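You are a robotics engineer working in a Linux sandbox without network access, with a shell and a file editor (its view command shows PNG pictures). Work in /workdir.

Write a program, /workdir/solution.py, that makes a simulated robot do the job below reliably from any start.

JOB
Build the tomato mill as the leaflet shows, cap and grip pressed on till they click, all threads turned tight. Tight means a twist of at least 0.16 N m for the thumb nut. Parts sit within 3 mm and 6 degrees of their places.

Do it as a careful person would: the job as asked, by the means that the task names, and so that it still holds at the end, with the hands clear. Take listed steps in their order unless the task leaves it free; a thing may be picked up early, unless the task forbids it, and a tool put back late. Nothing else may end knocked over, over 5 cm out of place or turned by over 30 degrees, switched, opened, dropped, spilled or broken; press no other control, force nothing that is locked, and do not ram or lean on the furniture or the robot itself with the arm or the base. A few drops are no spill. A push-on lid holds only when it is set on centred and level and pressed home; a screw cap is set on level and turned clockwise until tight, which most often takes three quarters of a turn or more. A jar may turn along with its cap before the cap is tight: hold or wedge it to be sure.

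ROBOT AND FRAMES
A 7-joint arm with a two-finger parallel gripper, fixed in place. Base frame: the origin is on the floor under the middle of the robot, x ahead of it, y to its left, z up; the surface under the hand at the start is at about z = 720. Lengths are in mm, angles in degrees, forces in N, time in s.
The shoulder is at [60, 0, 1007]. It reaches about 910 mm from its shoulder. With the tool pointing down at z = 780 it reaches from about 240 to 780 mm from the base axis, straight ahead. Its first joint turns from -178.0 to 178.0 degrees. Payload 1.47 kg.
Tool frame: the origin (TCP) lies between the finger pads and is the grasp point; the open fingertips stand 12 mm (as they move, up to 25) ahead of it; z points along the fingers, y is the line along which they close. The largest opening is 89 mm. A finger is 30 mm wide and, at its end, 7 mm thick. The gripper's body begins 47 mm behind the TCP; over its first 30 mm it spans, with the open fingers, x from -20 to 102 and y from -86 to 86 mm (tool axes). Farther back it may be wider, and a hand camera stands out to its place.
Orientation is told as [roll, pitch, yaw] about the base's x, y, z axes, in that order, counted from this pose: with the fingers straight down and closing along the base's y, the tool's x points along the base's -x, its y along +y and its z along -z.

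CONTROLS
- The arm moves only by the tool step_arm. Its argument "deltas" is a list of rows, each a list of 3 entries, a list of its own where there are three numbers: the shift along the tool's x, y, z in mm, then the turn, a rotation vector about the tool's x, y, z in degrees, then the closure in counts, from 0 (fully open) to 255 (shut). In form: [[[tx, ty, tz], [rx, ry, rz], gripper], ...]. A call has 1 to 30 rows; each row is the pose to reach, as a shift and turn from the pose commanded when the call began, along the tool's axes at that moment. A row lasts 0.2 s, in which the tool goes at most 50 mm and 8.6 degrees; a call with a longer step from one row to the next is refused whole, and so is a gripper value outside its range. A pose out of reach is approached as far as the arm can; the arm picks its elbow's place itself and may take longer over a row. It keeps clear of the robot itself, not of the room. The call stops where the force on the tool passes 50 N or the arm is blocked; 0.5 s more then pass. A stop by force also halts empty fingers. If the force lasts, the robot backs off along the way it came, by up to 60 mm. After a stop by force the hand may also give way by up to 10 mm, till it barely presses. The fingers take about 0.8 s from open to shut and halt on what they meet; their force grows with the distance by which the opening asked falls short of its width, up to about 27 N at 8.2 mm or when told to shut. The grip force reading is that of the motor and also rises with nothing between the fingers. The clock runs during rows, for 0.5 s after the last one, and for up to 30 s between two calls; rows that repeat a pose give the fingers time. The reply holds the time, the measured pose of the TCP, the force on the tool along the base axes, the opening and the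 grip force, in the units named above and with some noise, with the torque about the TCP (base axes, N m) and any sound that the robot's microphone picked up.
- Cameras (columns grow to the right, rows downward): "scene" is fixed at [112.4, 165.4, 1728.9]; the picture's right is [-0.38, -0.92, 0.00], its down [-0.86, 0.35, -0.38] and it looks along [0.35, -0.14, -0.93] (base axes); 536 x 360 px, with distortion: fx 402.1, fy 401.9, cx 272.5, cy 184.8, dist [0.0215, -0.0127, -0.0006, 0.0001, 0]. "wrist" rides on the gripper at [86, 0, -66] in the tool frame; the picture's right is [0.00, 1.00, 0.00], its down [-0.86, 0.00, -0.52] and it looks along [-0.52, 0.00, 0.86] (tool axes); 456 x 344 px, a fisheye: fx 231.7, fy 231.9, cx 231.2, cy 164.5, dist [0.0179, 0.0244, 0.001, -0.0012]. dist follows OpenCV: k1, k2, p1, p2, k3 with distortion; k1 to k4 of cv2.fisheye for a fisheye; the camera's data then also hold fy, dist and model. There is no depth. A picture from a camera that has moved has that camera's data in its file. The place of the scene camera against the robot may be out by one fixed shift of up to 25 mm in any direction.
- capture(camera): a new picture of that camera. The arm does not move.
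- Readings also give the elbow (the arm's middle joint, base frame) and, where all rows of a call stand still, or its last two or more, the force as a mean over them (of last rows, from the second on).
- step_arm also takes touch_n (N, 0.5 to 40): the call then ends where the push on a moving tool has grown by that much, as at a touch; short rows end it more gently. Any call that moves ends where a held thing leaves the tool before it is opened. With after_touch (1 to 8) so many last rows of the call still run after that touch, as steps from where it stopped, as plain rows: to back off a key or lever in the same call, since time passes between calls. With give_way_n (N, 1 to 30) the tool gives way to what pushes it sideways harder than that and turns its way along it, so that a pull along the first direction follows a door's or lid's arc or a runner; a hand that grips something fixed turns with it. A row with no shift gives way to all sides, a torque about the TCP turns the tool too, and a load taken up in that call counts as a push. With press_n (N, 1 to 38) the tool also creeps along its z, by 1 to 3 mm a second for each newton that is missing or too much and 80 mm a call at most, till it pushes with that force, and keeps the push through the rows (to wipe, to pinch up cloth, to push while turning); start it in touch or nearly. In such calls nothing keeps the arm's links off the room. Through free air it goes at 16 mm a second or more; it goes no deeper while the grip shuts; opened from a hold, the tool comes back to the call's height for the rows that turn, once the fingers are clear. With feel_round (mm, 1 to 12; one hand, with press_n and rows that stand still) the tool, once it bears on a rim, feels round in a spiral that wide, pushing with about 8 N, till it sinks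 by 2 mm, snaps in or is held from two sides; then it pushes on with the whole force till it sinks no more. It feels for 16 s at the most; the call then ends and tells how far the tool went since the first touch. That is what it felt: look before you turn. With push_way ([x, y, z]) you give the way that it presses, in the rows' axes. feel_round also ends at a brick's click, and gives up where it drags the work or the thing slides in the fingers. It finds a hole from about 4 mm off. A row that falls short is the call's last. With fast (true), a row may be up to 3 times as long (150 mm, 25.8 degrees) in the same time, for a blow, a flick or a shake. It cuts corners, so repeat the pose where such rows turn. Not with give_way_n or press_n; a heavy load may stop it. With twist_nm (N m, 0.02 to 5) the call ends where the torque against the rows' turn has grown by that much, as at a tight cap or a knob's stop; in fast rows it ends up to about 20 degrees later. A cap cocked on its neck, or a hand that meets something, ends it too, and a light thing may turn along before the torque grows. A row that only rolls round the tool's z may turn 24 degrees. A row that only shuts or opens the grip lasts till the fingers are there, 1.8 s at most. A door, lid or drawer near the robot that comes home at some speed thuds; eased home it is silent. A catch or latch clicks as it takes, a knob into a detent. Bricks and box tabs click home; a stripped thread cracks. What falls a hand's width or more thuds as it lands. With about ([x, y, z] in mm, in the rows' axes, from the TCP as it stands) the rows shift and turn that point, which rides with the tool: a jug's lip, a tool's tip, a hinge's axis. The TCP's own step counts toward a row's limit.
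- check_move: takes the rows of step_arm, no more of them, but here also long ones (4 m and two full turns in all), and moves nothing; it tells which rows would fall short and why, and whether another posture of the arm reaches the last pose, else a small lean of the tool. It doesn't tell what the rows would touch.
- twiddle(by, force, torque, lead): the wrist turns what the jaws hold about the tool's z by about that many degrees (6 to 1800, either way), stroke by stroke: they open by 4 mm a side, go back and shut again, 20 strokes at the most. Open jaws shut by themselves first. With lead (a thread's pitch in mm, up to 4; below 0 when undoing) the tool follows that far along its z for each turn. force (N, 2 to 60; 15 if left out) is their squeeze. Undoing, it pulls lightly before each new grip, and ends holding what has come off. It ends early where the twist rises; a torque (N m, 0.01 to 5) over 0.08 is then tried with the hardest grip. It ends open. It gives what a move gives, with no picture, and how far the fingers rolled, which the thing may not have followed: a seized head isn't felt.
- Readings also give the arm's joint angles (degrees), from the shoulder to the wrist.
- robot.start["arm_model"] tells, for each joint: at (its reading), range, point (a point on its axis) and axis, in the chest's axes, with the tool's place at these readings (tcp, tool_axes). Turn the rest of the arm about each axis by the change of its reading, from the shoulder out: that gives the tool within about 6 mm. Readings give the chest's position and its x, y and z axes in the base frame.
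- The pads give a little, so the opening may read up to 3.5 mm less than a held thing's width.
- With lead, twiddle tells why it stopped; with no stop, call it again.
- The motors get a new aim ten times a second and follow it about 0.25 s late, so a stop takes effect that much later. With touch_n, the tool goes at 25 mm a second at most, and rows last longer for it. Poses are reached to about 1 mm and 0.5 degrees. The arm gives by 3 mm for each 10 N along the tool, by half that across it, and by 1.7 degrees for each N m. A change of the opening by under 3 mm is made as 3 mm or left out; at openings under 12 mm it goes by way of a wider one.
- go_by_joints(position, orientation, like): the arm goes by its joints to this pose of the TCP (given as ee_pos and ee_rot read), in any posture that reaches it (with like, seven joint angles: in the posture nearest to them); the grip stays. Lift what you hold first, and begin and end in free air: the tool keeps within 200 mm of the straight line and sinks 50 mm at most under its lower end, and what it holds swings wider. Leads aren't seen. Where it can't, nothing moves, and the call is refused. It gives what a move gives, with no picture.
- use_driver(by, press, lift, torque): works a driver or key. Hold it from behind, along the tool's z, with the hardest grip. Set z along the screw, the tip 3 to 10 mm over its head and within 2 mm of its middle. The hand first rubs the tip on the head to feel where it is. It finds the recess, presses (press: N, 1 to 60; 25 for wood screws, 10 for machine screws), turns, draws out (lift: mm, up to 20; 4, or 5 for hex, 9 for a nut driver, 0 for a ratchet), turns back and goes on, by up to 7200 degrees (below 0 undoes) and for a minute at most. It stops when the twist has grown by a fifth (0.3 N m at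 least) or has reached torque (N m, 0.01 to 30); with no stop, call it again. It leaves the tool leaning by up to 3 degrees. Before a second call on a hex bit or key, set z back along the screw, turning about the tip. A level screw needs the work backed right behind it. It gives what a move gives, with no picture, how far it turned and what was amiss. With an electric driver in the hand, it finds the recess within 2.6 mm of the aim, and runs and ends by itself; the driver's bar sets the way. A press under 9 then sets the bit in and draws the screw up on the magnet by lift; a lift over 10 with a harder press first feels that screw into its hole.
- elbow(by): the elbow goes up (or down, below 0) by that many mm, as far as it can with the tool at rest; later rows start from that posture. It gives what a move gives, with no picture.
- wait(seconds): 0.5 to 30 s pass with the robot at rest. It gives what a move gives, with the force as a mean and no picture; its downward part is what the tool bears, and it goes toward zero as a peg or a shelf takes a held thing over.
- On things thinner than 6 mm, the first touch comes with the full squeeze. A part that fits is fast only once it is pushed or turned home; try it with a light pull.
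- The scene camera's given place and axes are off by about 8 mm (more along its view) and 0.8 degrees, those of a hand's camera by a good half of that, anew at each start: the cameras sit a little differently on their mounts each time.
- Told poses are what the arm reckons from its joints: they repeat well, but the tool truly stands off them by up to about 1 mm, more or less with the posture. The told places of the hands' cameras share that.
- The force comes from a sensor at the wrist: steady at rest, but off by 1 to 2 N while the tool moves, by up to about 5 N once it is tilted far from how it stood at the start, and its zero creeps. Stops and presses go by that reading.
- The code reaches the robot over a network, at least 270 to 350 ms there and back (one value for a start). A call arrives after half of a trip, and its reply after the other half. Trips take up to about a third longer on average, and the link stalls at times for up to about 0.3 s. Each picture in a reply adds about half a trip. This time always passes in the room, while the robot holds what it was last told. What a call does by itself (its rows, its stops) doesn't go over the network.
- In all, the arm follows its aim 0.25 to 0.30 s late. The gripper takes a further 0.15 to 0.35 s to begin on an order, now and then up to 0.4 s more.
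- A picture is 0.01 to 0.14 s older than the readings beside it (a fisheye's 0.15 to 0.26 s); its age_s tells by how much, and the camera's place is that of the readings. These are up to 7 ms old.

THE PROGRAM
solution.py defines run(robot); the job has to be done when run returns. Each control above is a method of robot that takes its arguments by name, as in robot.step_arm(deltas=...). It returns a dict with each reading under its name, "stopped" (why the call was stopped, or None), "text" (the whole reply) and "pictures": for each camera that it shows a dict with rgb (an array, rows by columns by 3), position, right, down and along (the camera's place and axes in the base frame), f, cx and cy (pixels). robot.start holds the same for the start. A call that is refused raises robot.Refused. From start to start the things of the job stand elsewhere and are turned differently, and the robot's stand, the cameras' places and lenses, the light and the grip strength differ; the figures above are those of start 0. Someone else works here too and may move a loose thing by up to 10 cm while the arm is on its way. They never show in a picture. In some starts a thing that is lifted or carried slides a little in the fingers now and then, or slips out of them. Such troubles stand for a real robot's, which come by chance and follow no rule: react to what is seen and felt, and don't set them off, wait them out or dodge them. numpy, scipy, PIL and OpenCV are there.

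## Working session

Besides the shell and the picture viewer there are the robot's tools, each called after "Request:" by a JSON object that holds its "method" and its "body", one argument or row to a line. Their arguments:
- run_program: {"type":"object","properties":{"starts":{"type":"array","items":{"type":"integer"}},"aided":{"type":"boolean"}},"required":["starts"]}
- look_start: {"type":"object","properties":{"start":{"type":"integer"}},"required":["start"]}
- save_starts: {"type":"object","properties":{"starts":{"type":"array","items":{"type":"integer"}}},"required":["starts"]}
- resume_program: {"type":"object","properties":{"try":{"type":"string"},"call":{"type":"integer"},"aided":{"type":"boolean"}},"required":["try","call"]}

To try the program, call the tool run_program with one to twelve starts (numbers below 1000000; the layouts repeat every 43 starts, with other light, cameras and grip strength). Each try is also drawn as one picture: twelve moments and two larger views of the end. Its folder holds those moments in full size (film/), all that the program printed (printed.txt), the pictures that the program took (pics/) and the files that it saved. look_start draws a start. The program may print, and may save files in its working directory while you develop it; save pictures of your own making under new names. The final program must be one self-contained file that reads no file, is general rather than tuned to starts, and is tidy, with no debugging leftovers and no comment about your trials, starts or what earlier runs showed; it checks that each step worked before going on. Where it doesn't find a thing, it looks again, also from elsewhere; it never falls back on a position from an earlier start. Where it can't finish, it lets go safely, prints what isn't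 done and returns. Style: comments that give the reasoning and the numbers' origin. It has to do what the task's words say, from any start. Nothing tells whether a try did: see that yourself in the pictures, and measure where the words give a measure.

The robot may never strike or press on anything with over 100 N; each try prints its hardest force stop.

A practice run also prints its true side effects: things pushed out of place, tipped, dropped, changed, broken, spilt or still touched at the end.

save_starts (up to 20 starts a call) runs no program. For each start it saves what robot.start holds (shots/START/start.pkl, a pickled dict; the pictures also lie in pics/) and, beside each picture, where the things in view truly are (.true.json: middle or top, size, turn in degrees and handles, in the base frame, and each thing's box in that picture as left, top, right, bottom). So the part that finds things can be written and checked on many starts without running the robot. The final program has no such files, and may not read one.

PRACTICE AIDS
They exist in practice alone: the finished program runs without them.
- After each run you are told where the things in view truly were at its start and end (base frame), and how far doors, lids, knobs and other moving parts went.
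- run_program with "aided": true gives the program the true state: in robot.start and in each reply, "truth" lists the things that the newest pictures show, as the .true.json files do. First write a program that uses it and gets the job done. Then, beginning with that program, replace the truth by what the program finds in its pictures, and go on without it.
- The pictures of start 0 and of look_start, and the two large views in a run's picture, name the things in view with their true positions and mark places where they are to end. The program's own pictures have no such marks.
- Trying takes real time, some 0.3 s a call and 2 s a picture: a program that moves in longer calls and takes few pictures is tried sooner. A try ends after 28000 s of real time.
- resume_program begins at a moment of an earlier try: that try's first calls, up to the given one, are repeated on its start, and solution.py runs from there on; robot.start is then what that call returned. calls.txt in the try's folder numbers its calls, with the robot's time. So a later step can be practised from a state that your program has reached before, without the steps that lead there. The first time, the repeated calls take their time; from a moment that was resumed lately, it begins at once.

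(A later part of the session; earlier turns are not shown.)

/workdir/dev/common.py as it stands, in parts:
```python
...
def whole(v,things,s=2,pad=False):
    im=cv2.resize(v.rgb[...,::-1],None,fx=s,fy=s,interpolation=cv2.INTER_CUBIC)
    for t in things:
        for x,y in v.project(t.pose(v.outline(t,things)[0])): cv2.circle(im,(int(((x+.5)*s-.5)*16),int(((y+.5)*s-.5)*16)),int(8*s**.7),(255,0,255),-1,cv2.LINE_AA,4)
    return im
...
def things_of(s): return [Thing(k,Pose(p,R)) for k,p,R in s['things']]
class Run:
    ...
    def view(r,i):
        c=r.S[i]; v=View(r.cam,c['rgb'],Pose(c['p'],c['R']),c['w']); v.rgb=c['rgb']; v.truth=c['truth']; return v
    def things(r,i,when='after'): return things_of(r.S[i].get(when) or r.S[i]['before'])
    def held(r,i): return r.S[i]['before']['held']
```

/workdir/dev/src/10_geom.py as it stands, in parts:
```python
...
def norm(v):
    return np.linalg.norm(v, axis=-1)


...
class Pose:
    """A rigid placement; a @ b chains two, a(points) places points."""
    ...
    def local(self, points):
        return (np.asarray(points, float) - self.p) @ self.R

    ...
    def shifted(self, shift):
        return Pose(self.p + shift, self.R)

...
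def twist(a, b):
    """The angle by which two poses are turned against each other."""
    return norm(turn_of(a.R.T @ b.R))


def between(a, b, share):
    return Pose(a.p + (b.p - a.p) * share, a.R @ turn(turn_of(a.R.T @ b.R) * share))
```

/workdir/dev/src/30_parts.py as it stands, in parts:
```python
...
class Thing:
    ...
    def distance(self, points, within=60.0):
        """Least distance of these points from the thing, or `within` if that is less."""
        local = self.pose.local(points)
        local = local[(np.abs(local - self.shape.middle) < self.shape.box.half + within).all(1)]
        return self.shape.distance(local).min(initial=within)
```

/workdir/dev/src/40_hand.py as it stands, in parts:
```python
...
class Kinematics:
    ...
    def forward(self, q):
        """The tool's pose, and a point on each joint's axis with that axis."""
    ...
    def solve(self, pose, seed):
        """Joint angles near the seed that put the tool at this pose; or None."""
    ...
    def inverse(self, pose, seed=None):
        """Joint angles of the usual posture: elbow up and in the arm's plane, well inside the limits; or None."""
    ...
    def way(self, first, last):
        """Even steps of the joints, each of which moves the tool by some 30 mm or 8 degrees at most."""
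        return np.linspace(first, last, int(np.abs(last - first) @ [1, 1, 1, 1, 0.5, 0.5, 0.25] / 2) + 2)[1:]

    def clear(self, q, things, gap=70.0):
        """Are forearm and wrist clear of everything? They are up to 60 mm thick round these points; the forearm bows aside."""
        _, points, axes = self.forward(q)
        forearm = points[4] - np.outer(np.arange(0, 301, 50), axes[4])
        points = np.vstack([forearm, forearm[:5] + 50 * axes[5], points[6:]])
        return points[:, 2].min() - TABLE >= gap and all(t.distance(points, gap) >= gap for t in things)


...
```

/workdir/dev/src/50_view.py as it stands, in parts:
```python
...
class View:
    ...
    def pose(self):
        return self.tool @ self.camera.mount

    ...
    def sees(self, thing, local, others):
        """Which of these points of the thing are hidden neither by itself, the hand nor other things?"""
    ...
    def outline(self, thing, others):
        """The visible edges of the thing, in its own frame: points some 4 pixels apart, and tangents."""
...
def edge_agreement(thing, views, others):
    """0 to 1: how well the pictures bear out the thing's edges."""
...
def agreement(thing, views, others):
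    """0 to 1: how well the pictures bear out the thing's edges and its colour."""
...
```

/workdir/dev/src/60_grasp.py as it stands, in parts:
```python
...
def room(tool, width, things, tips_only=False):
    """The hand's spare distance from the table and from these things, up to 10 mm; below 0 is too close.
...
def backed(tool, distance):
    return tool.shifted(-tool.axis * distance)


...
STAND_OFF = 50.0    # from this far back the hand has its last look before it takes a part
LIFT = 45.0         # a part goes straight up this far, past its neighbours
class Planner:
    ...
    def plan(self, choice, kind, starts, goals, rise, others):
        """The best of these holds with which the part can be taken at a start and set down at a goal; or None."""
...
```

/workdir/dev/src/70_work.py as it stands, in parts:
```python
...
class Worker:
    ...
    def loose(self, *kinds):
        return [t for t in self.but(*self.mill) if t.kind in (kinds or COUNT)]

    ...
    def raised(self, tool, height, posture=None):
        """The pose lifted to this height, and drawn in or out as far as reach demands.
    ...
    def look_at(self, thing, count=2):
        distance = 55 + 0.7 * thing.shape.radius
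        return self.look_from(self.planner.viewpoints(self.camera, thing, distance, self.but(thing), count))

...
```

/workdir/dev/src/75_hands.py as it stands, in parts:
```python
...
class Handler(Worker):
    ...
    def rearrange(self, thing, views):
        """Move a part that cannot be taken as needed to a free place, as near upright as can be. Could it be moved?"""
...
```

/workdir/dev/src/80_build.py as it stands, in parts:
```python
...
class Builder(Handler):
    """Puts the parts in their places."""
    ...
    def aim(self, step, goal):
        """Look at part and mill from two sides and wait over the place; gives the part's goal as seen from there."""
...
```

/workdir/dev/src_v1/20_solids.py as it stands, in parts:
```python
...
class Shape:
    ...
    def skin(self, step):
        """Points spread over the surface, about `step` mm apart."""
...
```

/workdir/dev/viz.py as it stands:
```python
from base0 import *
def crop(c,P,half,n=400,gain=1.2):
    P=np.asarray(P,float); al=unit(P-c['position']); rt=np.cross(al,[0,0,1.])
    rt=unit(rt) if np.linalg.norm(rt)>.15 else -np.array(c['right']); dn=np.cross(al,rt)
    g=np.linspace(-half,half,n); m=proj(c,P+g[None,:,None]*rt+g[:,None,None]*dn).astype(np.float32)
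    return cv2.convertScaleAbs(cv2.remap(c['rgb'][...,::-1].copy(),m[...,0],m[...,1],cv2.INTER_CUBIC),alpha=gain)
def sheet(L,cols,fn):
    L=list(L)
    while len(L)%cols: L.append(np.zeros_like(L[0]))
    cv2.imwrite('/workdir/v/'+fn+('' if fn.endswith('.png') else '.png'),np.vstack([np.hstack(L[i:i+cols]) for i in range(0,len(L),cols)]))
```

```bash
cd /workdir/dev; ls cache_* | wc -l; cat > dry.py <<'E'
"""a Builder with a perfect arm and no pictures"""
from common import *
import common
class Stop(Exception): pass
def dry(start,st,q=None,verbose=True):
    class Fake:
        class Refused(Exception): pass
    Fake.start=start
    b=Builder(Fake); b.things=things_of(st); b.mill=[b.things[k] for k in st['mill']]; b.stand=b.mill[0]; b.camera.mount=Pose(*st['mount']); b.camera.white=st['white']
    a=b.arm; say=print if verbose else (lambda *x:None)
    def line(g,*x,**k):
        for s in np.linspace(0,1,8)[1:]:
            q=b.kinematics.solve(between(a.aim,g,s),a.q)
            if q is None: say('  LINE OUT OF REACH'); break
            a.q=q
        a.aim=a.pose=g; say('  line',g.p.round(),a.q.round()); return True
    def bj(g,q): a.aim=a.pose=g; a.q=q; say('  joints',g.p.round(),q.round()); return True
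    def jaws(w): a.width=w
    a.line=line; a.by_joints=bj; a.jaws=jaws; a.wait=lambda s:None
    def take(thing,views,plan):
        a.width=plan.opening; b.go(backed(plan.pick,STAND_OFF)); line(plan.pick); b.held=thing; b.in_hand=plan.hold.tool.inverse(); b.things.remove(thing); a.width=b.span=plan.hold.width
        say('TOOK',thing.kind,plan.hold.lean); line(a.aim.shifted(Z*LIFT))
    b.take=take
    if q is not None: a.q=np.array(q,float); a.aim=a.pose=b.kinematics.forward(a.q)[0]
    return b
def why(b,goal):
    arm,kin=b.arm,b.kinematics; floor=min(arm.aim.p[2],goal.p[2])-50
    print('from',arm.aim.p.round(),arm.q.round(),'to',goal.p.round(),kin.inverse(goal))
    def bad(tool,q,margin):
        if q is None: return 'reach'
        if b.held:
            pts,gap=(tool@b.in_hand)(b.held.shape.skin(5)),margin+2
            for t in b.things:
                if t.distance(pts,gap)<gap: return 'held-%s %.1f'%(t.kind,t.distance(pts,gap))
        for t in b.things:
            if (r:=room(tool,arm.width,[t]))<margin: return 'hand-%s %.1f'%(t.kind,r)
        for t in b.things:
            if not kin.clear(q,[t]): return 'arm-'+t.kind
    def st(a,c,q,solve):
        for s in np.linspace(0,1,int(max(norm(c.p-a.p)/12,twist(a,c)/6))+2)[1:]:
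            tool=between(a,c,s); q=solve(tool,q)
            if r:=bad(tool,q,-1): return r+' at %.2f'%s
    for h in (0,800,840,880,920,960,1000,1040,1080,1120,1200):
        (a,first),(c,last)=b.raised(arm.aim,h,arm.q),b.raised(goal,h)
        if first is None or last is None: print(h,'raised',first is None,last is None); continue
        w=[('floor' if kin.forward(q)[0].p[2]<=floor else bad(kin.forward(q)[0],q,7)) for q in kin.way(first,last)]
        print(h,a.p.round(),c.p.round(),'way',[x for x in w if x][:1],'up',st(arm.aim,a,first,kin.solve),'down',st(c,goal,last,kin.inverse))
def guard(b):
    go=b.go
    def g(goal):
        try: return go(goal)
        except Trouble as e: print('TROUBLE',e); why(b,goal); raise Stop
    b.go=g
E
cat > r3.py <<'E'
from dry import *
for name,i,kind,q in (('027_start6',79,'nut',[-21,21,-1,117,0,57,90]),('027_start39',115,'grip',[23,11,0,131,0,38,-60])):
    r=Run(name); b=dry(r.d['start'],r.S[i]['after'],q); guard(b); t=min(b.loose(kind),key=lambda t:norm(t.middle-b.arm.aim.p))
    def sih(): raise Stop
    b.see_in_hand=sih
    try: b.rearrange(t,[])
    except Stop: pass
r=Run('027_start8'); st=r.S[67]['before']; b=dry(r.d['start'],st,[65,-35,-2,163,-3,22,-148]); b.held=Thing('bar',Pose()); b.in_hand=Pose(*st['in_hand']); b.arm.width=30
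guard(b); b.look=lambda:None
try: b.look_at(b.stand,3)
except Stop: pass
E
OMP_NUM_THREADS=1 python r3.py
```

```text
15
  line [ 477. -169.  880.] [-21.  13.  -1. 113.  -0.  68.  90.]
  joints [ 461. -168.  876.] [-30.  10.   0. 120.  15.  65. -27.]
  joints [ 452. -179.  880.] [ -38.    6.    2.  127.   30.   61. -144.]
  line [ 452. -179.  800.] [ -37.   15.    2.  129.   35.   50. -151.]
  line [ 459. -156.  756.] [ -34.   21.    2.  130.   40.   43. -154.]
TOOK nut 60
  line [ 459. -156.  801.] [ -34.   14.    2.  131.   36.   49. -150.]
TROUBLE no clear way
from [ 459. -156.  801.] [ -34.   14.    2.  131.   36.   49. -150.] to [438. 245. 787.] [ 14.87165321  41.39974857  10.78075885 157.21287589 -11.27548451
 -75.86755496 -12.11027198]
0 [ 459. -156.  801.] [438. 245. 787.] way ['hand-bar 5.7'] up None down None
800 [ 459. -156.  801.] [438. 245. 800.] way ['hand-bar 5.8'] up None down None
840 [ 459. -156.  840.] [438. 245. 840.] way ['hand-nut 6.4'] up None down None
880 [ 459. -156.  880.] [438. 245. 880.] way ['hand-nut 5.9'] up None down None
920 raised False True
960 raised False True
1000 [ 459. -156. 1000.] [ 438.  245. 1000.] way [] up None down reach at 0.17
1040 [ 459. -156. 1040.] [ 438.  245. 1040.] way [] up None down reach at 0.27
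1080 [ 459. -156. 1080.] [ 438.  245. 1080.] way [] up None down reach at 0.24
1120 [ 459. -156. 1120.] [ 438.  245. 1120.] way [] up None down reach at 0.36
1200 [ 459. -156. 1200.] [ 438.  245. 1200.] way [] up None down reach at 0.51
  joints [502. 213. 805.] [ 31.  38.  -0.  91. -10.  80. -17.]
  line [487. 193. 762.] [ 30.  38.  -1.  98. -11.  72. -16.]
TOOK grip 60
  line [487. 193. 807.] [ 30.  33.  -1.  98. -11.  77. -17.]
TROUBLE no clear way
from [487. 193. 807.] [ 30.  33.  -1.  98. -11.  77. -17.] to [472. 152. 793.] [ 72.96701855  43.81091218 -30.45281164 158.88138879  30.71834768
 -60.75761396  31.55536179]
0 [487. 193. 807.] [472. 152. 793.] way ['held-board 7.7'] up None down None
800 [487. 193. 807.] [472. 152. 800.] way ['held-board 8.6'] up None down None
840 [487. 193. 840.] [472. 152. 840.] way ['hand-bar 7.0'] up None down None
880 raised False True
920 raised False True
960 [487. 193. 960.] [472. 152. 960.] way [] up None down reach at 0.07
1000 [ 487.  193. 1000.] [ 472.  152. 1000.] way [] up None down reach at 0.22
1040 [ 487.  193. 1040.] [ 472.  152. 1040.] way [] up None down reach at 0.33
1080 [ 487.  193. 1080.] [ 472.  152. 1080.] way [] up None down reach at 0.46
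1120 [ 487.  193. 1120.] [ 472.  152. 1120.] way [] up None down reach at 0.50
1200 raised True False
  joints [232. 340. 952.] [  63.  -35.   -0.  163.    0.   22. -150.]
TROUBLE no clear way
from [232. 340. 952.] [  63.  -35.   -0.  163.    0.   22. -150.] to [232. 340. 952.] [ 6.31026056e+01 -3.52461632e+01 -2.53572902e-03  1.63115017e+02
  1.13612566e-02  2.21279457e+01 -9.00137996e+01]
0 [232. 340. 952.] [232. 340. 952.] way ['held-stand 2.2'] up None down held-stand -0.1 at 1.00
800 [232. 340. 952.] [232. 340. 952.] way ['held-stand 2.2'] up None down held-stand -0.1 at 1.00
840 [232. 340. 952.] [232. 340. 952.] way ['held-stand 2.2'] up None down held-stand -0.1 at 1.00
880 [232. 340. 952.] [232. 340. 952.] way ['held-stand 2.2'] up None down held-stand -0.1 at 1.00
920 [232. 340. 952.] [232. 340. 952.] way ['held-stand 2.2'] up None down held-stand -0.1 at 1.00
960 [232. 340. 960.] [232. 340. 960.] way ['held-stand 6.9'] up None down held-stand -0.1 at 1.00
1000 [ 232.  340. 1000.] [ 232.  340. 1000.] way [] up None down held-stand -0.1 at 1.00
1040 [ 232.  340. 1040.] [ 232.  340. 1040.] way [] up None down held-stand -0.1 at 1.00
1080 [ 232.  340. 1080.] [ 232.  340. 1080.] way [] up None down held-stand -0.1 at 1.00
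1120 [ 232.  340. 1120.] [ 232.  340. 1120.] way [] up None down held-stand -0.1 at 1.00
1200 [ 232.  340. 1200.] [ 232.  340. 1200.] way [] up None down held-stand -0.1 at 1.00
```

```bash
cd /workdir/dev; cat > v1.py <<'E'
from common import *
ims=[]
for name,i in (('027_start8',61),('027_start9',61)):
    r=Run(name); v=r.view(i); st=r.S[i]['before']; T=things_of(st); M=[T[k] for k in st['mill']]; v.load=[Thing('bar',v.tool@Pose(*st['in_hand']))]
    print([(t.kind,round(agreement(t,[v],T),2),round(edge_agreement(t,[v],T),2),len(v.outline(t,T)[0]),v.sees(t,t.shape.coat,T).sum()) for t in M])
    ims.append(whole(v,M+v.load,1.6))
print(r.kin.range)
cv2.imwrite('/tmp/a.png',np.hstack(ims))
E
OMP_NUM_THREADS=1 python v1.py; cat ../runs/027*/log.txt | grep -o ' q \[[^]]*\]' | awk '{print $5}' | sort -n | uniq -c | tail -5
```

```text
[('stand', np.float64(0.0), np.float64(0.0), 0, np.int64(0)), ('bowl', np.float64(0.0), np.float64(0.0), 0, np.int64(0)), ('hopper', np.float64(0.0), np.float64(0.68), 17, np.int64(0)), ('sieve', np.float64(0.0), np.float64(0.0), 0, np.int64(0)), ('paddle', np.float64(0.0), np.float64(0.0), 0, np.int64(0)), ('weight', np.float64(0.0), np.float64(0.0), 0, np.int64(0)), ('sleeve', np.float64(0.0), np.float64(0.0), 0, np.int64(0)), ('sleeve', np.float64(0.0), np.float64(0.0), 0, np.int64(0))]
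[('stand', np.float64(0.0), np.float64(0.0), 0, np.int64(0)), ('bowl', np.float64(0.0), np.float64(0.0), 0, np.int64(0)), ('hopper', np.float64(0.0), np.float64(0.78), 19, np.int64(0)), ('sieve', np.float64(0.0), np.float64(0.0), 0, np.int64(0)), ('paddle', np.float64(0.0), np.float64(0.0), 0, np.int64(0)), ('weight', np.float64(0.0), np.float64(0.0), 0, np.int64(0)), ('sleeve', np.float64(0.0), np.float64(0.0), 0, np.int64(0)), ('sleeve', np.float64(0.0), np.float64(0.0), 0, np.int64(0))]
[[-175.  175.]
 [-116.  118.]
 [-175.  175.]
 [  -3.  181.]
 [-175.  175.]
 [ -95.  178.]
 [-175.  175.]]
     26 164
      5 165
      2 166
      1 167
      1 168
```

View /tmp/a.png

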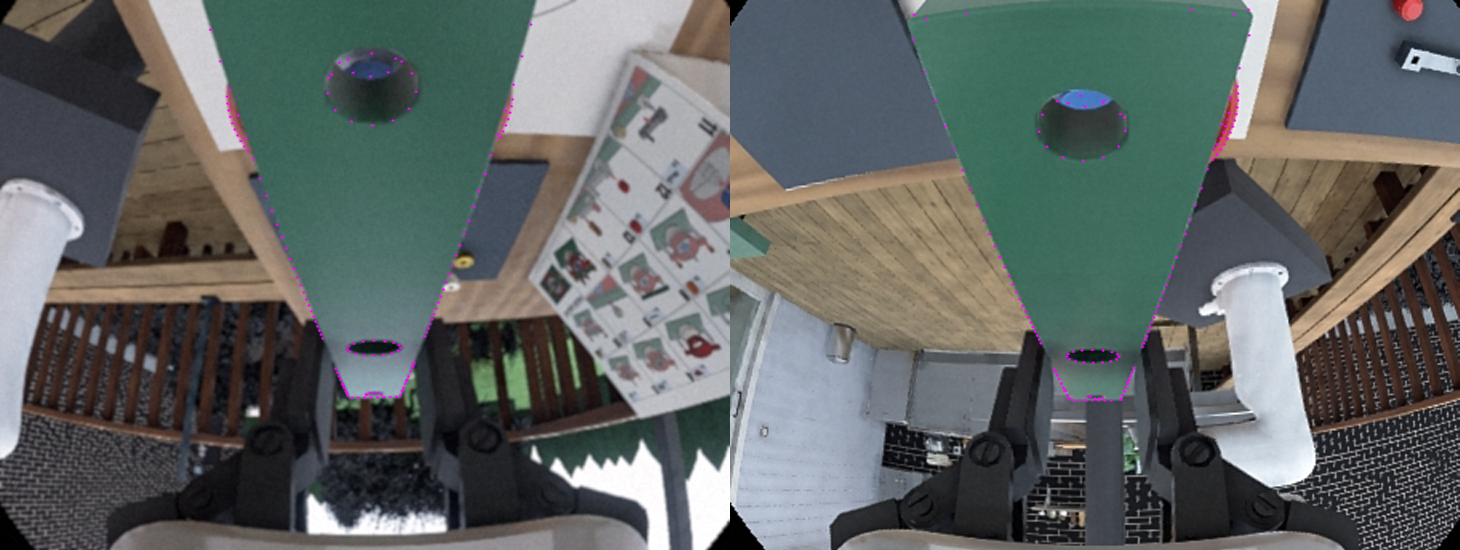

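```bash
cd /workdir/runs; show(){ awk -v a="#$2" -v b="#$3" '$1==a{f=1} f{print} $1==b{exit}' $1/log.txt | grep -v ' go_b ' | cut -c1-200; }; echo 14; show 027_start14 130 163; show 027_start14 226 250 | grep -v '^  #'; echo; show 027_start14 455 495 | cut -c1-170
```

```text
14
  #131 303s step1  p [313.5 185.1 800.6] F [-0.3 -0.3 0.1] T [0.07 -0.04 0.02] w 54.8 q [38 -13 2 165 -40 24 -30]  
  #132 picture 38
  #133 304s step1  p [319.5 182.4 782.2] F [-0.2 -0.3 0.1] T [0.07 -0.02 0.02] w 54.8 q [35 -8 2 164 -47 20 -24]  
  #134 308s step13 {'touch_n': 5} p [328.0 179.2 754.0] F [-0.1 -0.3 0.2] T [0.07 -0.02 0.01] w 54.8 q [31 1 2 161 -63 16 -12]  
  #135 310s step1  p [327.6 179.3 753.7] F [-0.9 -0.6 0.5] T [0.08 0.01 0.02] w 39.6 q [32 1 2 161 -63 16 -12]  
  #136 312s step5  p [327.5 179.4 798.4] F [-0.5 -0.5 -1.3] T [0.08 -0.05 0.01] w 39.6 q [35 -11 2 164 -41 23 -31]  
  #137 314s step3  p [327.7 179.4 879.9] F [-0.3 -0.3 -1.5] T [0.05 -0.05 0.01] w 39.6 q [43 -28 -1 161 -25 41 -46]  
  #139 picture 39
see_in_hand d [0.11 0.00 -0.42] rot [-0.0 -0.0 -0.0] sc 0.72 weight [319.3 370.5 955.4] tilt 0.1 yaw -83.2 err [-0.7 0.5 1.4] true tilt 1 yaw 105 (0.4s)
see_mill d [-0.08 0.21 0.00] sc 0.71 stand [318.2 368.6 808.3] tilt 0.0 yaw 31.7 err [0.2 -0.4 0.3] true tilt 0 yaw 32 (0.4s)
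  #141 picture 40
see_in_hand d [0.07 -0.06 -0.25] rot [-0.0 -0.0 -0.0] sc 0.71 weight [319.4 370.2 955.4] tilt 0.1 yaw -13.6 err [0.4 0.2 0.4] true tilt 1 yaw 175 (0.4s)
see_mill d [0.09 0.09 -0.03] sc 0.70 stand [318.3 368.7 808.3] tilt 0.0 yaw 31.7 err [0.3 -0.3 0.3] true tilt 0 yaw 32 (0.6s)
see_guide sc 0.63 paddle [319.3 370.2 857.6] tilt 0.0 yaw -148.6 err [0.3 0.2 1.6] true tilt 0 yaw -148 (0.2s)
  #142 323s step1  p [333.7 367.0 944.4] F [-0.1 0.6 -1.6] T [-0.07 -0.03 0.01] w 39.6 q [49 4 -2 115 14 69 -125]  
  #143 330s step30 {'touch_n': 6, 'give_way_n': 1.5} p [333.3 367.0 896.6] F [-0.1 0.3 -1.4] T [-0.06 -0.04 0.01] w 39.6 q [48 8 -1 119 15 62 -127]  
  #144 335s step30 {'touch_n': 6, 'give_way_n': 1.5} p [333.9 367.1 866.9] F [-0.4 0.2 0.1] T [-0.07 -0.04 0.00] w 39.6 q [48 10 -0 121 16 57 -128] STOP stopped in row 23: touch 
   sunk to 18.9
  #145 353s step2 {'press_n': 8, 'feel_round': 3} p [333.8 369.1 866.9] F [-3.2 -4.1 7.9] T [-0.18 0.19 0.10] w 39.6 q [46 11 2 120 15 57 -127]  the tool went since the first touch: [-0.4, 1.9, -0.1]
  #146 354s step14 {'touch_n': 6, 'give_way_n': 1.5} p [333.7 368.7 866.8] F [-1.0 -0.4 0.7] T [-0.12 0.02 0.02] w 39.6 q [46 11 2 120 15 58 -128] STOP stopped in row 4: touch 
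   sunk to 18.8
  #147 372s step2 {'press_n': 8, 'feel_round': 3} p [332.2 364.6 866.7] F [-0.3 2.0 7.1] T [-0.05 0.06 -0.01] w 39.6 q [44 10 4 121 15 58 -130]  the tool went since the first touch: [-1.7, -4.3, 0.1]
  #148 373s step14 {'touch_n': 6, 'give_way_n': 1.5} p [333.2 365.5 866.9] F [-0.7 0.7 0.1] T [-0.08 -0.03 -0.01] w 39.6 q [44 10 4 121 15 57 -130] STOP stopped in row 5: touch 
   sunk to 18.9
  #149 380s step30 {'touch_n': 12} p [333.1 365.1 940.2] F [-0.4 0.5 -1.8] T [-0.07 -0.05 0.00] w 39.6 q [43 5 4 115 14 69 -127]  
  #150 383s step11 {'touch_n': 12} p [333.6 365.6 966.4] F [-0.2 0.5 -1.8] T [-0.07 -0.03 0.00] w 39.6 q [42 4 5 112 13 73 -126]  
lower weight False left [0.0 -1.3 118.4] (0.1s)
  #152 picture 41
see_in_hand d [-0.03 0.07 0.09] rot [-0.0 -0.0 -0.0] sc 0.73 weight [319.0 370.4 955.4] tilt 0.2 yaw -83.2 err [-0.0 0.4 0.4] true tilt 1 yaw 175 (0.4s)
see_mill d [-0.78 -0.20 -0.00] sc 0.65 stand [317.5 368.5 808.3] tilt 0.0 yaw 31.7 err [-0.5 -0.5 0.3] true tilt 0 yaw 32 (0.4s)
  #154 picture 42
see_in_hand d [0.06 -0.03 -0.22] rot [-0.0 -0.0 -0.0] sc 0.71 weight [318.7 369.8 955.1] tilt 0.0 yaw -13.6 err [-0.3 -0.2 1.1] true tilt 1 yaw 175 (0.4s)
see_mill d [-0.45 -0.10 -0.03] sc 0.74 stand [317.1 368.4 808.3] tilt 0.0 yaw 31.7 err [-0.9 -0.6 0.3] true tilt 0 yaw 32 (0.6s)
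see_guide sc 0.66 paddle [317.6 369.6 857.5] tilt 0.0 yaw -146.7 err [-0.4 0.6 1.5] true tilt 0 yaw -147 (0.2s)
  #155 393s step1  p [332.6 366.2 944.4] F [-0.1 0.5 -1.3] T [-0.06 -0.05 0.00] w 39.6 q [47 4 0 115 14 68 -125]  
  #156 400s step30 {'touch_n': 6, 'give_way_n': 1.5} p [331.7 366.1 896.7] F [-0.3 0.5 -1.5] T [-0.08 -0.06 0.01] w 39.6 q [47 7 1 120 15 61 -127]  
  #157 405s step30 {'touch_n': 6, 'give_way_n': 1.5} p [332.0 366.3 866.9] F [-0.4 0.3 0.2] T [-0.08 -0.05 0.01] w 39.6 q [47 10 1 121 16 57 -128] STOP stopped in row 22: touch 
   sunk to 19.1
  #158 423s step2 {'press_n': 8, 'feel_round': 3} p [332.7 368.6 866.8] F [-2.9 -3.3 7.8] T [-0.19 0.17 0.10] w 39.6 q [45 10 3 121 15 57 -127]  the tool went since the first touch: [0.3, 2.1, -0.1]
  #159 424s step14 {'touch_n': 6, 'give_way_n': 1.5} p [333.0 368.6 866.9] F [-0.8 -0.1 1.1] T [-0.08 -0.03 0.00] w 39.6 q [45 10 3 121 15 57 -128] STOP stopped in row 4: touch 
   sunk to 19.1
  #160 442s step2 {'press_n': 8, 'feel_round': 3} p [329.8 364.8 866.7] F [1.7 2.2 5.2] T [-0.04 -0.04 -0.01] w 39.6 q [43 10 5 122 14 57 -129]  the tool went since the first touch: [-3.3, -4.0, 0.1]
  #161 443s step14 {'touch_n': 6, 'give_way_n': 1.5} p [330.1 365.3 866.8] F [-0.1 1.0 0.2] T [-0.12 -0.01 0.02] w 39.6 q [42 10 6 122 15 57 -129] STOP stopped in row 4: touch 
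   sunk to 19.0
  #162 450s step30 {'touch_n': 12} p [330.2 365.4 940.2] F [-0.3 0.7 -1.8] T [-0.09 -0.05 0.00] w 39.6 q [42 4 6 116 14 68 -127]  
  #163 453s step11 {'touch_n': 12} p [329.8 365.6 966.7] F [-0.4 0.6 -1.7] T [-0.07 -0.05 0.00] w 39.6 q [41 3 6 113 13 72 -126]  
set_down tilt 25 (0.9s)
locate weight [150.4 517.1 738.9] tilt 0.0 yaw 86.4 err [-0.6 0.1 0.9] true tilt 0 yaw 95 sc [0.78 0.77] (3.3s)
plan lean -30 cost 4.5 tool [-2.0 0.0 33.5] open 55 goal [318.5 370.3 828.2] tilt 0 (2.7s)
see_in_hand d [-0.31 -0.14 -0.54] rot [-0.0 0.0 0.0] sc 0.83 weight [318.7 370.6 956.3] tilt 0.3 yaw 171.6 err [-0.3 0.6 1.3] true tilt 0 yaw 5 (0.4s)
see_mill d [0.20 0.01 -0.01] sc 0.71 stand [318.2 368.7 808.1] tilt 0.0 yaw 31.7 err [0.2 -0.3 0.1] true tilt 0 yaw 32 (0.3s)
see_in_hand d [0.08 0.40 0.13] rot [-0.0 0.0 0.0] sc 0.74 weight [318.5 370.5 955.2] tilt 0.1 yaw -118.0 err [-0.5 0.5 0.2] true tilt 0 yaw 75 (0.4s)
see_mill d [0.15 -0.01 0.00] sc 0.69 stand [318.3 368.7 808.1] tilt 0.0 yaw 31.7 err [0.3 -0.3 0.1] true tilt 0 yaw 32 (0.5s)
see_guide sc 0.50 paddle [318.0 370.5 857.4] tilt 0.1 yaw -133.0 err [0.0 0.5 1.4] true tilt 0 yaw -133 (0.1s)
   sunk to 0.5
lower weight True left [-0.1 -0.1 0.5] (0.0s)

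  #455 1605s step1  p [454.9 253.4 788.7] F [0.4 1.2 0.2] T [-0.17 0.05 0.06] w 35.6 q [18 24 4 118 33 54 -134]  
  #456 1608s step13 {'touch_n': 5} p [444.3 264.6 762.8] F [0.2 1.2 0.2] T [-0.16 0.02 0.05] w 35.6 q [18 27 6 120 34 50 -135]  
  #457 1610s step1  p [444.7 264.6 763.1] F [0.2 1.3 0.2] T [-0.17 -0.01 0.06] w 20.1 q [19 27 6 120 34 50 -135]  
  #458 1612s step5  p [444.7 264.7 807.7] F [0.3 1.2 -0.5] T [-0.15 0.05 0.06] w 20.1 q [18 21 5 120 32 55 -132]  
  #460 picture 108
see_in_hand d [1.35 0.19 -2.29] rot [0.2 0.6 0.1] sc 0.78 crank [331.2 344.2 966.9] tilt 0.6 yaw -63.6 err [0.2 0.2 2.9] true tilt 0 yaw -64 (0.7s)
see_mill d [0.04 -0.18 -0.02] sc 0.68 stand [318.5 367.9 808.2] tilt 0.0 yaw 31.8 err [0.5 -1.1 0.2] true tilt 0 yaw 32 (0.7s)
  #462 picture 109
see_in_hand d [0.66 -0.18 -1.16] rot [0.1 1.2 0.1] sc 0.71 crank [298.9 348.6 965.6] tilt 1.2 yaw -133.1 err [-0.1 -0.4 4.6] true tilt 0 yaw -133 (0.7s)
see_mill d [-0.08 -0.11 -0.05] sc 0.65 stand [318.4 367.8 808.2] tilt 0.0 yaw 31.8 err [0.4 -1.2 0.2] true tilt 0 yaw 32 (1.2s)
see_guide sc 0.71 paddle [318.1 369.8 857.5] tilt 0.0 yaw -132.0 err [0.1 -0.2 1.5] true tilt 0 yaw -133 (0.2s)
  #463 1624s step1  p [317.1 368.1 952.4] F [0.3 0.4 0.4] T [-0.07 0.05 -0.01] w 20.1 q [55 -18 0 150 -10 21 16]  
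  #464 1628s step20 {'touch_n': 6, 'give_way_n': 1.5} p [316.8 368.8 928.8] F [0.1 0.2 1.2] T [-0.08 0.07 -0.01] w 20.1 q [54 -16 1 152 -12 16 18] STOP stopped in row 20:
   sunk to 4.3
  #465 1637s step2 {'press_n': 8, 'feel_round': 3} p [317.7 364.3 928.8] F [0.5 2.8 1.0] T [-0.01 0.11 0.00] w 20.1 q [54 -16 0 153 -11 13 16] STOP stopped in row 2: it s
  #466 1638s step5 {'touch_n': 6, 'give_way_n': 1.5} p [318.1 364.4 928.8] F [0.0 1.2 1.7] T [-0.07 0.13 0.00] w 20.1 q [54 -16 0 154 -11 13 16] STOP stopped in row 5: to
   sunk to 4.3
  #467 1647s step2 {'press_n': 8, 'feel_round': 3} p [317.1 369.1 928.9] F [0.4 -1.1 1.7] T [-0.10 0.09 0.01] w 20.1 q [53 -16 2 153 -11 13 17] STOP stopped in row 2: it 
  #468 1649s step5 {'touch_n': 6, 'give_way_n': 1.5} p [317.1 369.1 928.9] F [0.1 -0.9 1.4] T [-0.12 0.07 -0.01] w 20.1 q [53 -16 2 153 -11 13 17] STOP stopped in row 4: 
   sunk to 4.4
  #469 1654s step19 {'touch_n': 12} p [317.1 369.6 975.1] F [0.4 0.3 0.4] T [-0.06 0.08 -0.01] w 20.1 q [55 -21 1 149 -8 22 14]  
lower crank False left [0.3 1.2 50.6] (0.1s)
  #471 picture 110
see_in_hand d [0.07 0.14 -0.18] rot [-0.3 0.7 -0.2] sc 0.80 crank [332.2 344.4 964.8] tilt 0.9 yaw -62.0 err [0.2 0.4 4.8] true tilt 1 yaw -62 (0.6s)
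see_mill d [0.19 0.04 -0.01] sc 0.70 stand [318.6 367.9 808.2] tilt 0.0 yaw 31.8 err [0.6 -1.1 0.2] true tilt 0 yaw 32 (0.7s)
  #473 picture 111
see_in_hand d [0.06 -0.25 -0.11] rot [-0.2 0.0 -0.1] sc 0.77 crank [298.3 348.5 964.4] tilt 0.2 yaw -132.1 err [-0.7 0.5 4.4] true tilt 2 yaw -132 (0.6s)
see_mill d [-0.08 -0.00 -0.02] sc 0.70 stand [318.5 367.9 808.2] tilt 0.0 yaw 31.8 err [0.5 -1.1 0.2] true tilt 0 yaw 32 (1.1s)
see_guide sc 0.74 paddle [318.1 369.9 857.5] tilt 0.1 yaw -129.9 err [0.1 -0.1 1.5] true tilt 0 yaw -132 (0.2s)
  #474 1666s step1  p [317.6 368.9 952.0] F [0.2 0.5 0.4] T [-0.07 0.05 -0.01] w 20.1 q [57 -18 -2 149 -7 22 11]  
  #475 1671s step20 {'touch_n': 6, 'give_way_n': 1.5} p [317.5 369.2 929.0] F [0.1 0.1 1.2] T [-0.07 0.05 -0.02] w 20.1 q [56 -15 -1 151 -8 16 12] STOP stopped in row 20:
   sunk to 5.1
  #476 1679s step2 {'press_n': 8, 'feel_round': 3} p [318.3 365.0 929.0] F [0.5 2.5 1.0] T [0.00 0.07 -0.01] w 20.1 q [56 -16 -2 153 -7 14 10] STOP stopped in row 2: it s
  #477 1681s step6 {'touch_n': 6, 'give_way_n': 1.5} p [318.6 364.9 929.0] F [0.0 1.3 1.5] T [-0.02 0.07 -0.01] w 20.1 q [56 -16 -2 153 -6 14 10] STOP stopped in row 5: t
   sunk to 5.1
  #478 1691s step2 {'press_n': 8, 'feel_round': 3} p [317.9 369.3 928.9] F [0.0 -1.1 1.8] T [-0.13 0.07 -0.01] w 20.1 q [55 -16 0 152 -7 14 11] STOP stopped in row 2: it 
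  #479 1693s step6 {'touch_n': 6, 'give_way_n': 1.5} p [317.8 369.3 928.9] F [0.1 -1.2 1.3] T [-0.11 0.08 0.00] w 20.1 q [55 -16 0 152 -7 14 11] STOP stopped in row 5: to
   sunk to 5.0
  #480 1697s step19 {'touch_n': 12} p [318.2 370.1 975.4] F [0.2 0.3 0.4] T [-0.06 0.05 -0.02] w 20.1 q [56 -21 -0 148 -5 23 10]  
lower crank False left [1.1 1.5 51.5] (0.1s)
  #482 picture 112
see_in_hand d [-0.10 0.12 0.19] rot [-0.4 -0.1 -0.2] sc 0.77 crank [333.0 344.7 964.0] tilt 0.6 yaw -59.7 err [-0.0 0.7 4.0] true tilt 3 yaw -60 (0.6s)
see_mill d [0.06 -0.16 -0.02] sc 0.71 stand [318.6 367.7 808.2] tilt 0.0 yaw 31.8 err [0.6 -1.3 0.2] true tilt 0 yaw 32 (0.7s)
  #484 picture 113
see_in_hand d [-0.28 -0.09 0.66] rot [0.3 -1.2 0.2] sc 0.72 crank [299.5 347.9 963.2] tilt 1.1 yaw -129.9 err [0.5 -0.1 3.2] true tilt 2 yaw -130 (0.7s)
see_mill d [-0.11 -0.02 -0.04] sc 0.70 stand [318.5 367.7 808.1] tilt 0.0 yaw 31.8 err [0.5 -1.3 0.1] true tilt 0 yaw 32 (1.3s)
see_guide sc 0.69 paddle [318.0 369.7 857.4] tilt 0.1 yaw -128.2 err [0.0 -0.3 1.4] true tilt 0 yaw -130 (0.2s)
  #485 1710s step1  p [316.8 367.6 953.8] F [0.3 0.3 0.6] T [-0.08 0.07 -0.01] w 20.1 q [54 -19 2 150 -3 20 6]  
  #486 1715s step20 {'touch_n': 6, 'give_way_n': 1.5} p [317.0 368.5 929.1] F [0.1 0.0 1.5] T [-0.07 0.06 -0.01] w 20.1 q [53 -16 2 152 -4 15 7] STOP stopped in row 20: t
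   sunk to 3.8
  #487 1723s step2 {'press_n': 8, 'feel_round': 3} p [318.4 364.7 928.7] F [-0.1 2.1 1.0] T [-0.02 0.11 0.00] w 20.1 q [53 -16 1 154 -2 13 5] STOP stopped in row 2: it sa
  #488 1725s step4 {'touch_n': 6, 'give_way_n': 1.5} p [318.8 364.7 928.6] F [-0.2 1.2 1.6] T [-0.05 0.12 0.00] w 20.1 q [54 -16 1 154 -2 12 5] STOP stopped in row 4: tou
   sunk to 3.3
lower crank True left [1.9 -3.4 3.3] (0.0s)
  #489 1726s step1  p [318.9 364.7 928.5] F [0.4 0.4 0.9] T [-0.09 0.09 0.00] w 29.0 q [54 -16 1 154 -2 12 5]  
  #490 1728s step5  p [312.5 356.4 945.5] F [0.3 0.3 0.9] T [-0.09 0.08 -0.01] w 29.0 q [54 -21 1 154 -1 16 5]  
  #491 1729s step1  p [303.2 344.2 971.6] F [0.6 0.3 0.9] T [-0.07 0.11 0.01] w 29.0 q [54 -28 1 155 -1 22 4]  
  #492 1731s step1  p [303.5 344.5 971.6] F [0.5 0.3 0.8] T [-0.08 0.09 0.00] w 88.8 q [54 -27 1 155 -1 22 4]  
  #494 picture 114
```

```bash
cd /workdir/dev; grep -h -A1 'locate weight' ../runs/02[147]*/log.txt | grep plan | cut -c1-60 | sort | uniq -c; grep -B12 '  #131 ' ../runs/027_start14/log.txt | grep -v '^  #'; cat > v2.py <<'E'
from common import *
r=Run('027_start14'); c=r.S[40]; st=c['after']; T=things_of(st); pad=[t for t in T if t.kind=='paddle'][0]
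tool=Pose([333.9,367.1,866.9],c['R']); print('tip in tool',tool.local(pad.pose(Z*124.6)),tool.local(pad.pose(Z*115)),'lean',tool.tilt, room(tool,40,[pad]),room(tool.shifted(-Z*19),40,[pad]),[ (t.kind,round(room(tool,40,[t]),1)) for t in T if t.kind in('stand','hopper')])
print(tool.local(pad.pose(Z*124.6+np.arange(0,25,5)[:,None]*Z)))
E
OMP_NUM_THREADS=1 python v2.py
```

```text
      2 plan lean -15 cost 3.5 tool [-16.6 0.0 27.4] open 55 goal [3
      1 plan lean -15 cost 3.5 tool [-16.6 0.0 27.4] open 55 goal [4
      1 plan lean -15 cost 4.5 tool [-17.2 0.0 29.9] open 55 goal [4
      1 plan lean -30 cost 3.0 tool [-9.0 0.0 23.6] open 55 goal [46
      1 plan lean -30 cost 4.2 tool [-6.3 0.0 31.0] open 55 goal [20
      2 plan lean -30 cost 4.2 tool [-6.3 0.0 31.0] open 55 goal [25
      1 plan lean -30 cost 4.2 tool [-6.3 0.0 31.0] open 55 goal [26
      1 plan lean -30 cost 4.2 tool [-6.3 0.0 31.0] open 55 goal [34
      2 plan lean -30 cost 4.2 tool [-6.3 0.0 31.0] open 55 goal [37
      2 plan lean -30 cost 4.2 tool [-6.3 0.0 31.0] open 55 goal [38
      3 plan lean -30 cost 4.2 tool [-6.3 0.0 31.0] open 55 goal [40
      3 plan lean -30 cost 4.2 tool [-6.3 0.0 31.0] open 55 goal [41
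      2 plan lean -30 cost 4.2 tool [-6.3 0.0 31.0] open 55 goal [43
      1 plan lean -30 cost 4.2 tool [-6.3 0.0 31.0] open 55 goal [46
      1 plan lean -30 cost 4.2 tool [-6.3 0.0 31.0] open 55 goal [48
      1 plan lean -30 cost 4.5 tool [-2.0 0.0 33.5] open 55 goal [31
      1 plan lean 15 cost 2.5 tool [14.7 0.0 20.2] open 55 goal [319
inspect True off [-0.1 -0.2 0.7] sc 0.58 paddle [319.5 369.7 857.6] tilt 0.0 yaw -149.2 err [0.5 -0.3 1.6] true tilt 0 yaw -148 (1.2s)
do === paddle call 122 mark 4 t 280 (11.6s)
locate weight [329.8 188.0 737.7] tilt 29.4 yaw -178.4 err [-0.2 0.0 1.7] true tilt 29 yaw 109 sc [0.73 0.68] (4.3s)
plan lean 15 cost 2.5 tool [14.7 0.0 20.2] open 55 goal [319.5 369.7 828.4] tilt 0 (2.1s)
tip in tool [ 28.07334992  -0.48353468 -47.34633013] [ 25.60351908  -0.46594379 -38.06949736] lean 165.09967203213392 0.7428651767880114 0.015826626250520448 [('stand', np.float64(10.0)), ('hopper', np.float64(10.0))]
[[ 28.07334992  -0.48353468 -47.34633013]
 [ 29.35972015  -0.4926966  -52.17801386]
 [ 30.64609038  -0.50185852 -57.00969759]
 [ 31.93246061  -0.51102044 -61.84138133]
 [ 33.21883084  -0.52018236 -66.67306506]]
```

```bash
cd /workdir/runs; show(){ awk -v a="#$2" -v b="#$3" '$1==a{f=1} f{print} $1==b{exit}' $1/log.txt | grep -v ' go_b \| picture ' | cut -c1-180; }; show 027_start12 20 58; echo; show 027_start12 260 300
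```

```text
locate bowl [318.8 622.8 756.8] tilt 0.0 yaw -0.1 err [0.8 1.8 1.8] true tilt 0 yaw -93 sc [0.51 0.39] (1.6s)
plan lean 0 cost 0.7 tool [0.0 56.3 54.1] open 25 goal [378.9 379.3 732.5] tilt 0 (0.6s)
  #23 73s step1  p [318.6 622.5 871.0] F [0.1 -0.2 0.4] T [0.04 0.01 0.01] w 24.8 q [68 47 0 64 -0 69 -60]  
  #26 77s step1  p [372.4 591.1 813.2] F [-0.6 -0.1 -0.2] T [0.02 -0.09 -0.03] w 24.8 q [57 49 2 70 11 61 -6]  
  #27 80s step13 {'touch_n': 5} p [367.6 594.3 783.4] F [-0.1 -0.3 0.3] T [0.04 -0.04 -0.01] w 24.8 q [58 52 3 71 11 58 -6]  
  #28 82s step1  p [367.8 594.5 783.5] F [0.1 -0.3 0.2] T [0.10 -0.04 -0.03] w 5.6 q [58 52 3 71 11 58 -6]  
  #29 84s step5  p [367.3 594.3 828.8] F [-0.1 -0.1 -1.2] T [-0.02 -0.08 -0.01] w 5.6 q [57 48 3 69 10 63 -5]  
see_in_hand d [-0.38 -0.89 1.00] rot [1.2 -1.7 0.3] sc 0.53 bowl [378.2 379.1 944.5] tilt 2.2 yaw -144.9 err [-1.8 2.1 -0.5] true tilt 1 yaw -119 (0.9s)
see_mill d [0.06 -0.05 0.00] sc 0.64 stand [379.0 379.3 808.3] tilt 0.0 yaw 135.0 err [1.0 1.3 0.3] true tilt 0 yaw -45 (0.2s)
see_in_hand d [0.01 -0.19 -0.32] rot [0.4 -0.0 0.0] sc 0.49 bowl [379.0 379.4 791.2] tilt 0.3 yaw -74.9 err [-2.0 -1.6 -0.8] true tilt 2 yaw -50 (0.9s)
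see_mill d [0.01 -0.12 0.01] sc 0.50 stand [379.0 379.2 808.3] tilt 0.0 yaw 135.1 err [1.0 1.2 0.3] true tilt 0 yaw -45 (0.5s)
  #34 94s step1  p [434.4 393.6 798.7] F [0.2 -0.7 -1.3] T [0.13 -0.03 -0.03] w 5.6 q [42 31 2 102 6 54 -65]  
  #35 96s step9 {'touch_n': 6, 'give_way_n': 1.5} p [433.4 393.3 791.1] F [0.1 -0.2 -1.3] T [0.06 -0.05 -0.02] w 5.6 q [42 32 3 102 6 54 -65] STOP stopped in row 8: touch 
   sunk to 3.0
lower bowl True left [-0.4 -0.1 3.0] (0.0s)
  #36 98s step1  p [433.6 393.2 791.2] F [0.0 -0.4 0.3] T [0.06 -0.02 -0.03] w 14.9 q [42 32 3 102 6 54 -65]  
  #37 100s step4  p [437.9 393.5 811.0] F [-0.2 -0.6 0.2] T [0.09 -0.04 -0.04] w 14.9 q [42 31 3 101 6 57 -65]  
  #38 101s step1  p [442.3 393.6 840.0] F [-0.3 -0.9 -0.2] T [0.12 -0.02 -0.03] w 14.9 q [41 29 3 98 6 61 -65]  
  #39 103s step1  p [442.5 394.0 840.2] F [0.0 -0.5 0.2] T [0.08 0.00 -0.02] w 88.7 q [41 29 3 98 6 61 -65]  
see_mill d [-0.06 0.09 0.01] sc 0.63 stand [378.9 379.3 808.3] tilt 0.0 yaw 135.1 err [0.9 1.3 0.3] true tilt 0 yaw -45 (0.2s)
inspect False off [2.7 1.9 3.0] sc 0.51 bowl [380.4 380.4 760.8] tilt 3.3 yaw -71.1 err [1.4 1.4 0.8] true tilt 4 yaw -48 (2.1s)
locate bowl [380.3 380.5 760.8] tilt 3.5 yaw -68.4 err [1.3 1.5 0.8] true tilt 4 yaw -48 sc [0.53 0.49] (1.8s)
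plan lean 0 cost 0.7 tool [0.0 56.3 54.1] open 25 goal [378.9 379.3 732.5] tilt 0 (0.8s)
  #48 121s step1  p [380.6 380.8 875.2] F [-0.2 -0.5 0.5] T [0.08 -0.03 -0.01] w 25.1 q [47 12 3 119 -1 50 -59]  
  #51 124s step1  p [439.0 386.5 819.4] F [-0.2 -0.4 0.3] T [0.08 -0.03 -0.02] w 25.1 q [42 28 1 104 7 54 -58]  
  #52 128s step13 {'touch_n': 5} p [435.1 386.6 789.1] F [-0.4 -0.5 0.1] T [0.08 -0.06 -0.01] w 25.1 q [42 30 2 106 7 50 -58]  
  #53 130s step1  p [433.0 386.1 789.1] F [-3.3 -1.8 2.3] T [0.00 0.15 0.08] w 5.3 q [42 30 2 106 7 50 -58]  
  #54 132s step5  p [434.8 386.5 834.5] F [0.0 -0.3 -0.9] T [0.06 -0.09 -0.03] w 5.3 q [42 26 2 105 6 55 -57]  
TROUBLE a move was stopped (the held thing left the tool; the commanded pose is now the measured one)
  #56 136s wait {'seconds': 0.5} p [410.8 332.5 973.9] F [0.0 -0.3 0.0] T [0.05 -0.01 -0.01] w 0.0 q [42 2 -4 114 12 64 -2]  
  #57 138s step1  p [410.8 332.5 973.8] F [0.2 -0.1 0.1] T [0.02 0.02 0.00] w 88.7 q [42 2 -4 114 12 64 -2]  

  #261 599s step3  p [396.4 104.6 864.9] F [0.5 -0.4 -0.1] T [0.06 0.08 0.00] w 88.7 q [16 -13 1 149 0 44 60]  
locate bar [396.6 104.8 734.7] tilt 10.4 yaw 124.5 err [0.6 -0.2 -0.3] true tilt 0 yaw 124 sc [0.80 0.70] (4.2s)
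plan lean 0 cost 2.5 tool [0.0 0.0 28.9] open 45 goal [378.9 379.1 873.0] tilt 0 (0.1s)
  #265 609s step1  p [396.4 105.6 864.8] F [0.6 -0.6 0.3] T [0.08 0.09 0.00] w 45.0 q [20 -14 -2 150 -1 44 -59]  
  #268 615s step1  p [404.8 110.5 790.4] F [0.6 -0.5 0.3] T [0.07 0.07 -0.03] w 45.0 q [13 6 6 142 -5 43 79]  
  #269 618s step12 {'touch_n': 5} p [400.1 106.8 760.5] F [0.1 -0.5 0.2] T [0.07 0.02 -0.03] w 45.0 q [19 10 -1 144 -5 37 78]  
  #270 620s step1  p [402.7 107.9 764.7] F [1.1 0.1 8.1] T [0.15 0.09 -0.04] w 0.0 q [19 9 -1 143 -4 37 78]  
  #271 622s step1  p [402.4 108.4 765.1] F [0.1 -0.6 2.7] T [0.08 0.00 -0.01] w 45.9 q [19 9 -1 143 -4 38 78]  
TROUBLE the fingers did not close on the bar
  #272 624s wait {'seconds': 0.5} p [402.3 108.3 765.1] F [0.0 -0.6 2.9] T [0.09 -0.02 -0.01] w 45.9 q [19 9 -1 143 -4 38 78]  
  #273 626s step8 {'touch_n': 12} p [403.2 109.4 780.9] F [0.4 -0.4 0.5] T [0.07 0.05 -0.03] w 45.3 q [19 7 -0 143 -4 40 78]  
locate bar [402.0 108.7 733.6] tilt 12.5 yaw 123.7 err [-0.0 -0.3 -1.4] true tilt 0 yaw 124 sc [0.80 0.75] (3.7s)
plan lean 0 cost 2.5 tool [0.0 0.0 28.9] open 45 goal [378.9 379.1 873.0] tilt 0 (0.1s)
  #278 637s step1  p [396.7 105.2 864.8] F [0.3 -0.3 0.3] T [0.05 0.05 0.00] w 45.3 q [18 -14 -1 150 -0 44 -59]  
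  #281 641s step1  p [411.6 115.1 791.1] F [0.4 -0.6 0.0] T [0.08 0.06 -0.05] w 45.3 q [21 8 -1 138 -4 46 -101]  
  #282 644s step12 {'touch_n': 5} p [405.8 111.6 761.6] F [0.5 -0.4 0.2] T [0.05 0.07 -0.04] w 45.3 q [21 12 -1 140 -5 40 -100]  
  #283 646s step1  p [407.7 112.5 764.3] F [1.2 0.4 5.5] T [0.00 0.01 0.01] w 0.0 q [21 11 -1 140 -5 41 -101]  
  #284 648s step1  p [407.4 112.4 764.7] F [0.2 -0.2 0.3] T [0.03 0.04 -0.03] w 45.3 q [21 11 -1 140 -4 41 -101]  
TROUBLE the fingers did not close on the bar
  #285 649s wait {'seconds': 0.5} p [407.4 112.4 764.7] F [0.1 -0.3 0.3] T [0.05 0.02 -0.03] w 45.3 q [21 11 -1 140 -4 41 -101]  
  #286 652s step8 {'touch_n': 12} p [409.4 114.1 780.7] F [0.1 -0.2 0.4] T [0.04 0.01 -0.04] w 45.3 q [21 9 -1 139 -4 44 -101]  
locate bar [392.2 101.2 734.8] tilt 0.0 yaw 123.9 err [1.2 0.2 -0.2] true tilt 0 yaw 124 sc [0.66 0.83] (2.6s)
plan lean 0 cost 1.7 tool [0.0 0.0 26.4] open 45 goal [378.9 379.1 873.0] tilt 0 (0.1s)
  #291 662s step1  p [401.9 108.5 863.7] F [0.2 -0.6 0.4] T [0.10 0.03 -0.01] w 45.3 q [14 -12 3 148 1 44 59]  
  #295 669s step1  p [391.4 101.3 786.4] F [0.6 -0.6 0.4] T [0.10 0.08 -0.01] w 45.3 q [24 -2 -6 154 -1 28 -106]  
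  #296 673s step13 {'touch_n': 5} p [392.3 101.4 756.9] F [0.2 -0.5 0.2] T [0.08 0.03 0.00] w 45.3 q [23 4 -6 154 1 21 -108]  
  #297 675s step1  p [392.1 101.3 756.8] F [0.3 -0.4 0.2] T [0.14 0.09 0.00] w 30.1 q [23 4 -6 154 1 21 -108]  
  #298 676s step5  p [392.0 101.0 802.2] F [0.1 -0.8 -1.0] T [0.12 0.03 -0.01] w 30.1 q [23 -5 -6 154 -1 31 -106]  
  #299 679s step2  p [391.7 101.0 879.4] F [0.1 -0.4 -1.4] T [0.06 0.01 -0.01] w 30.1 q [17 -16 0 149 -0 47 -107]  
```

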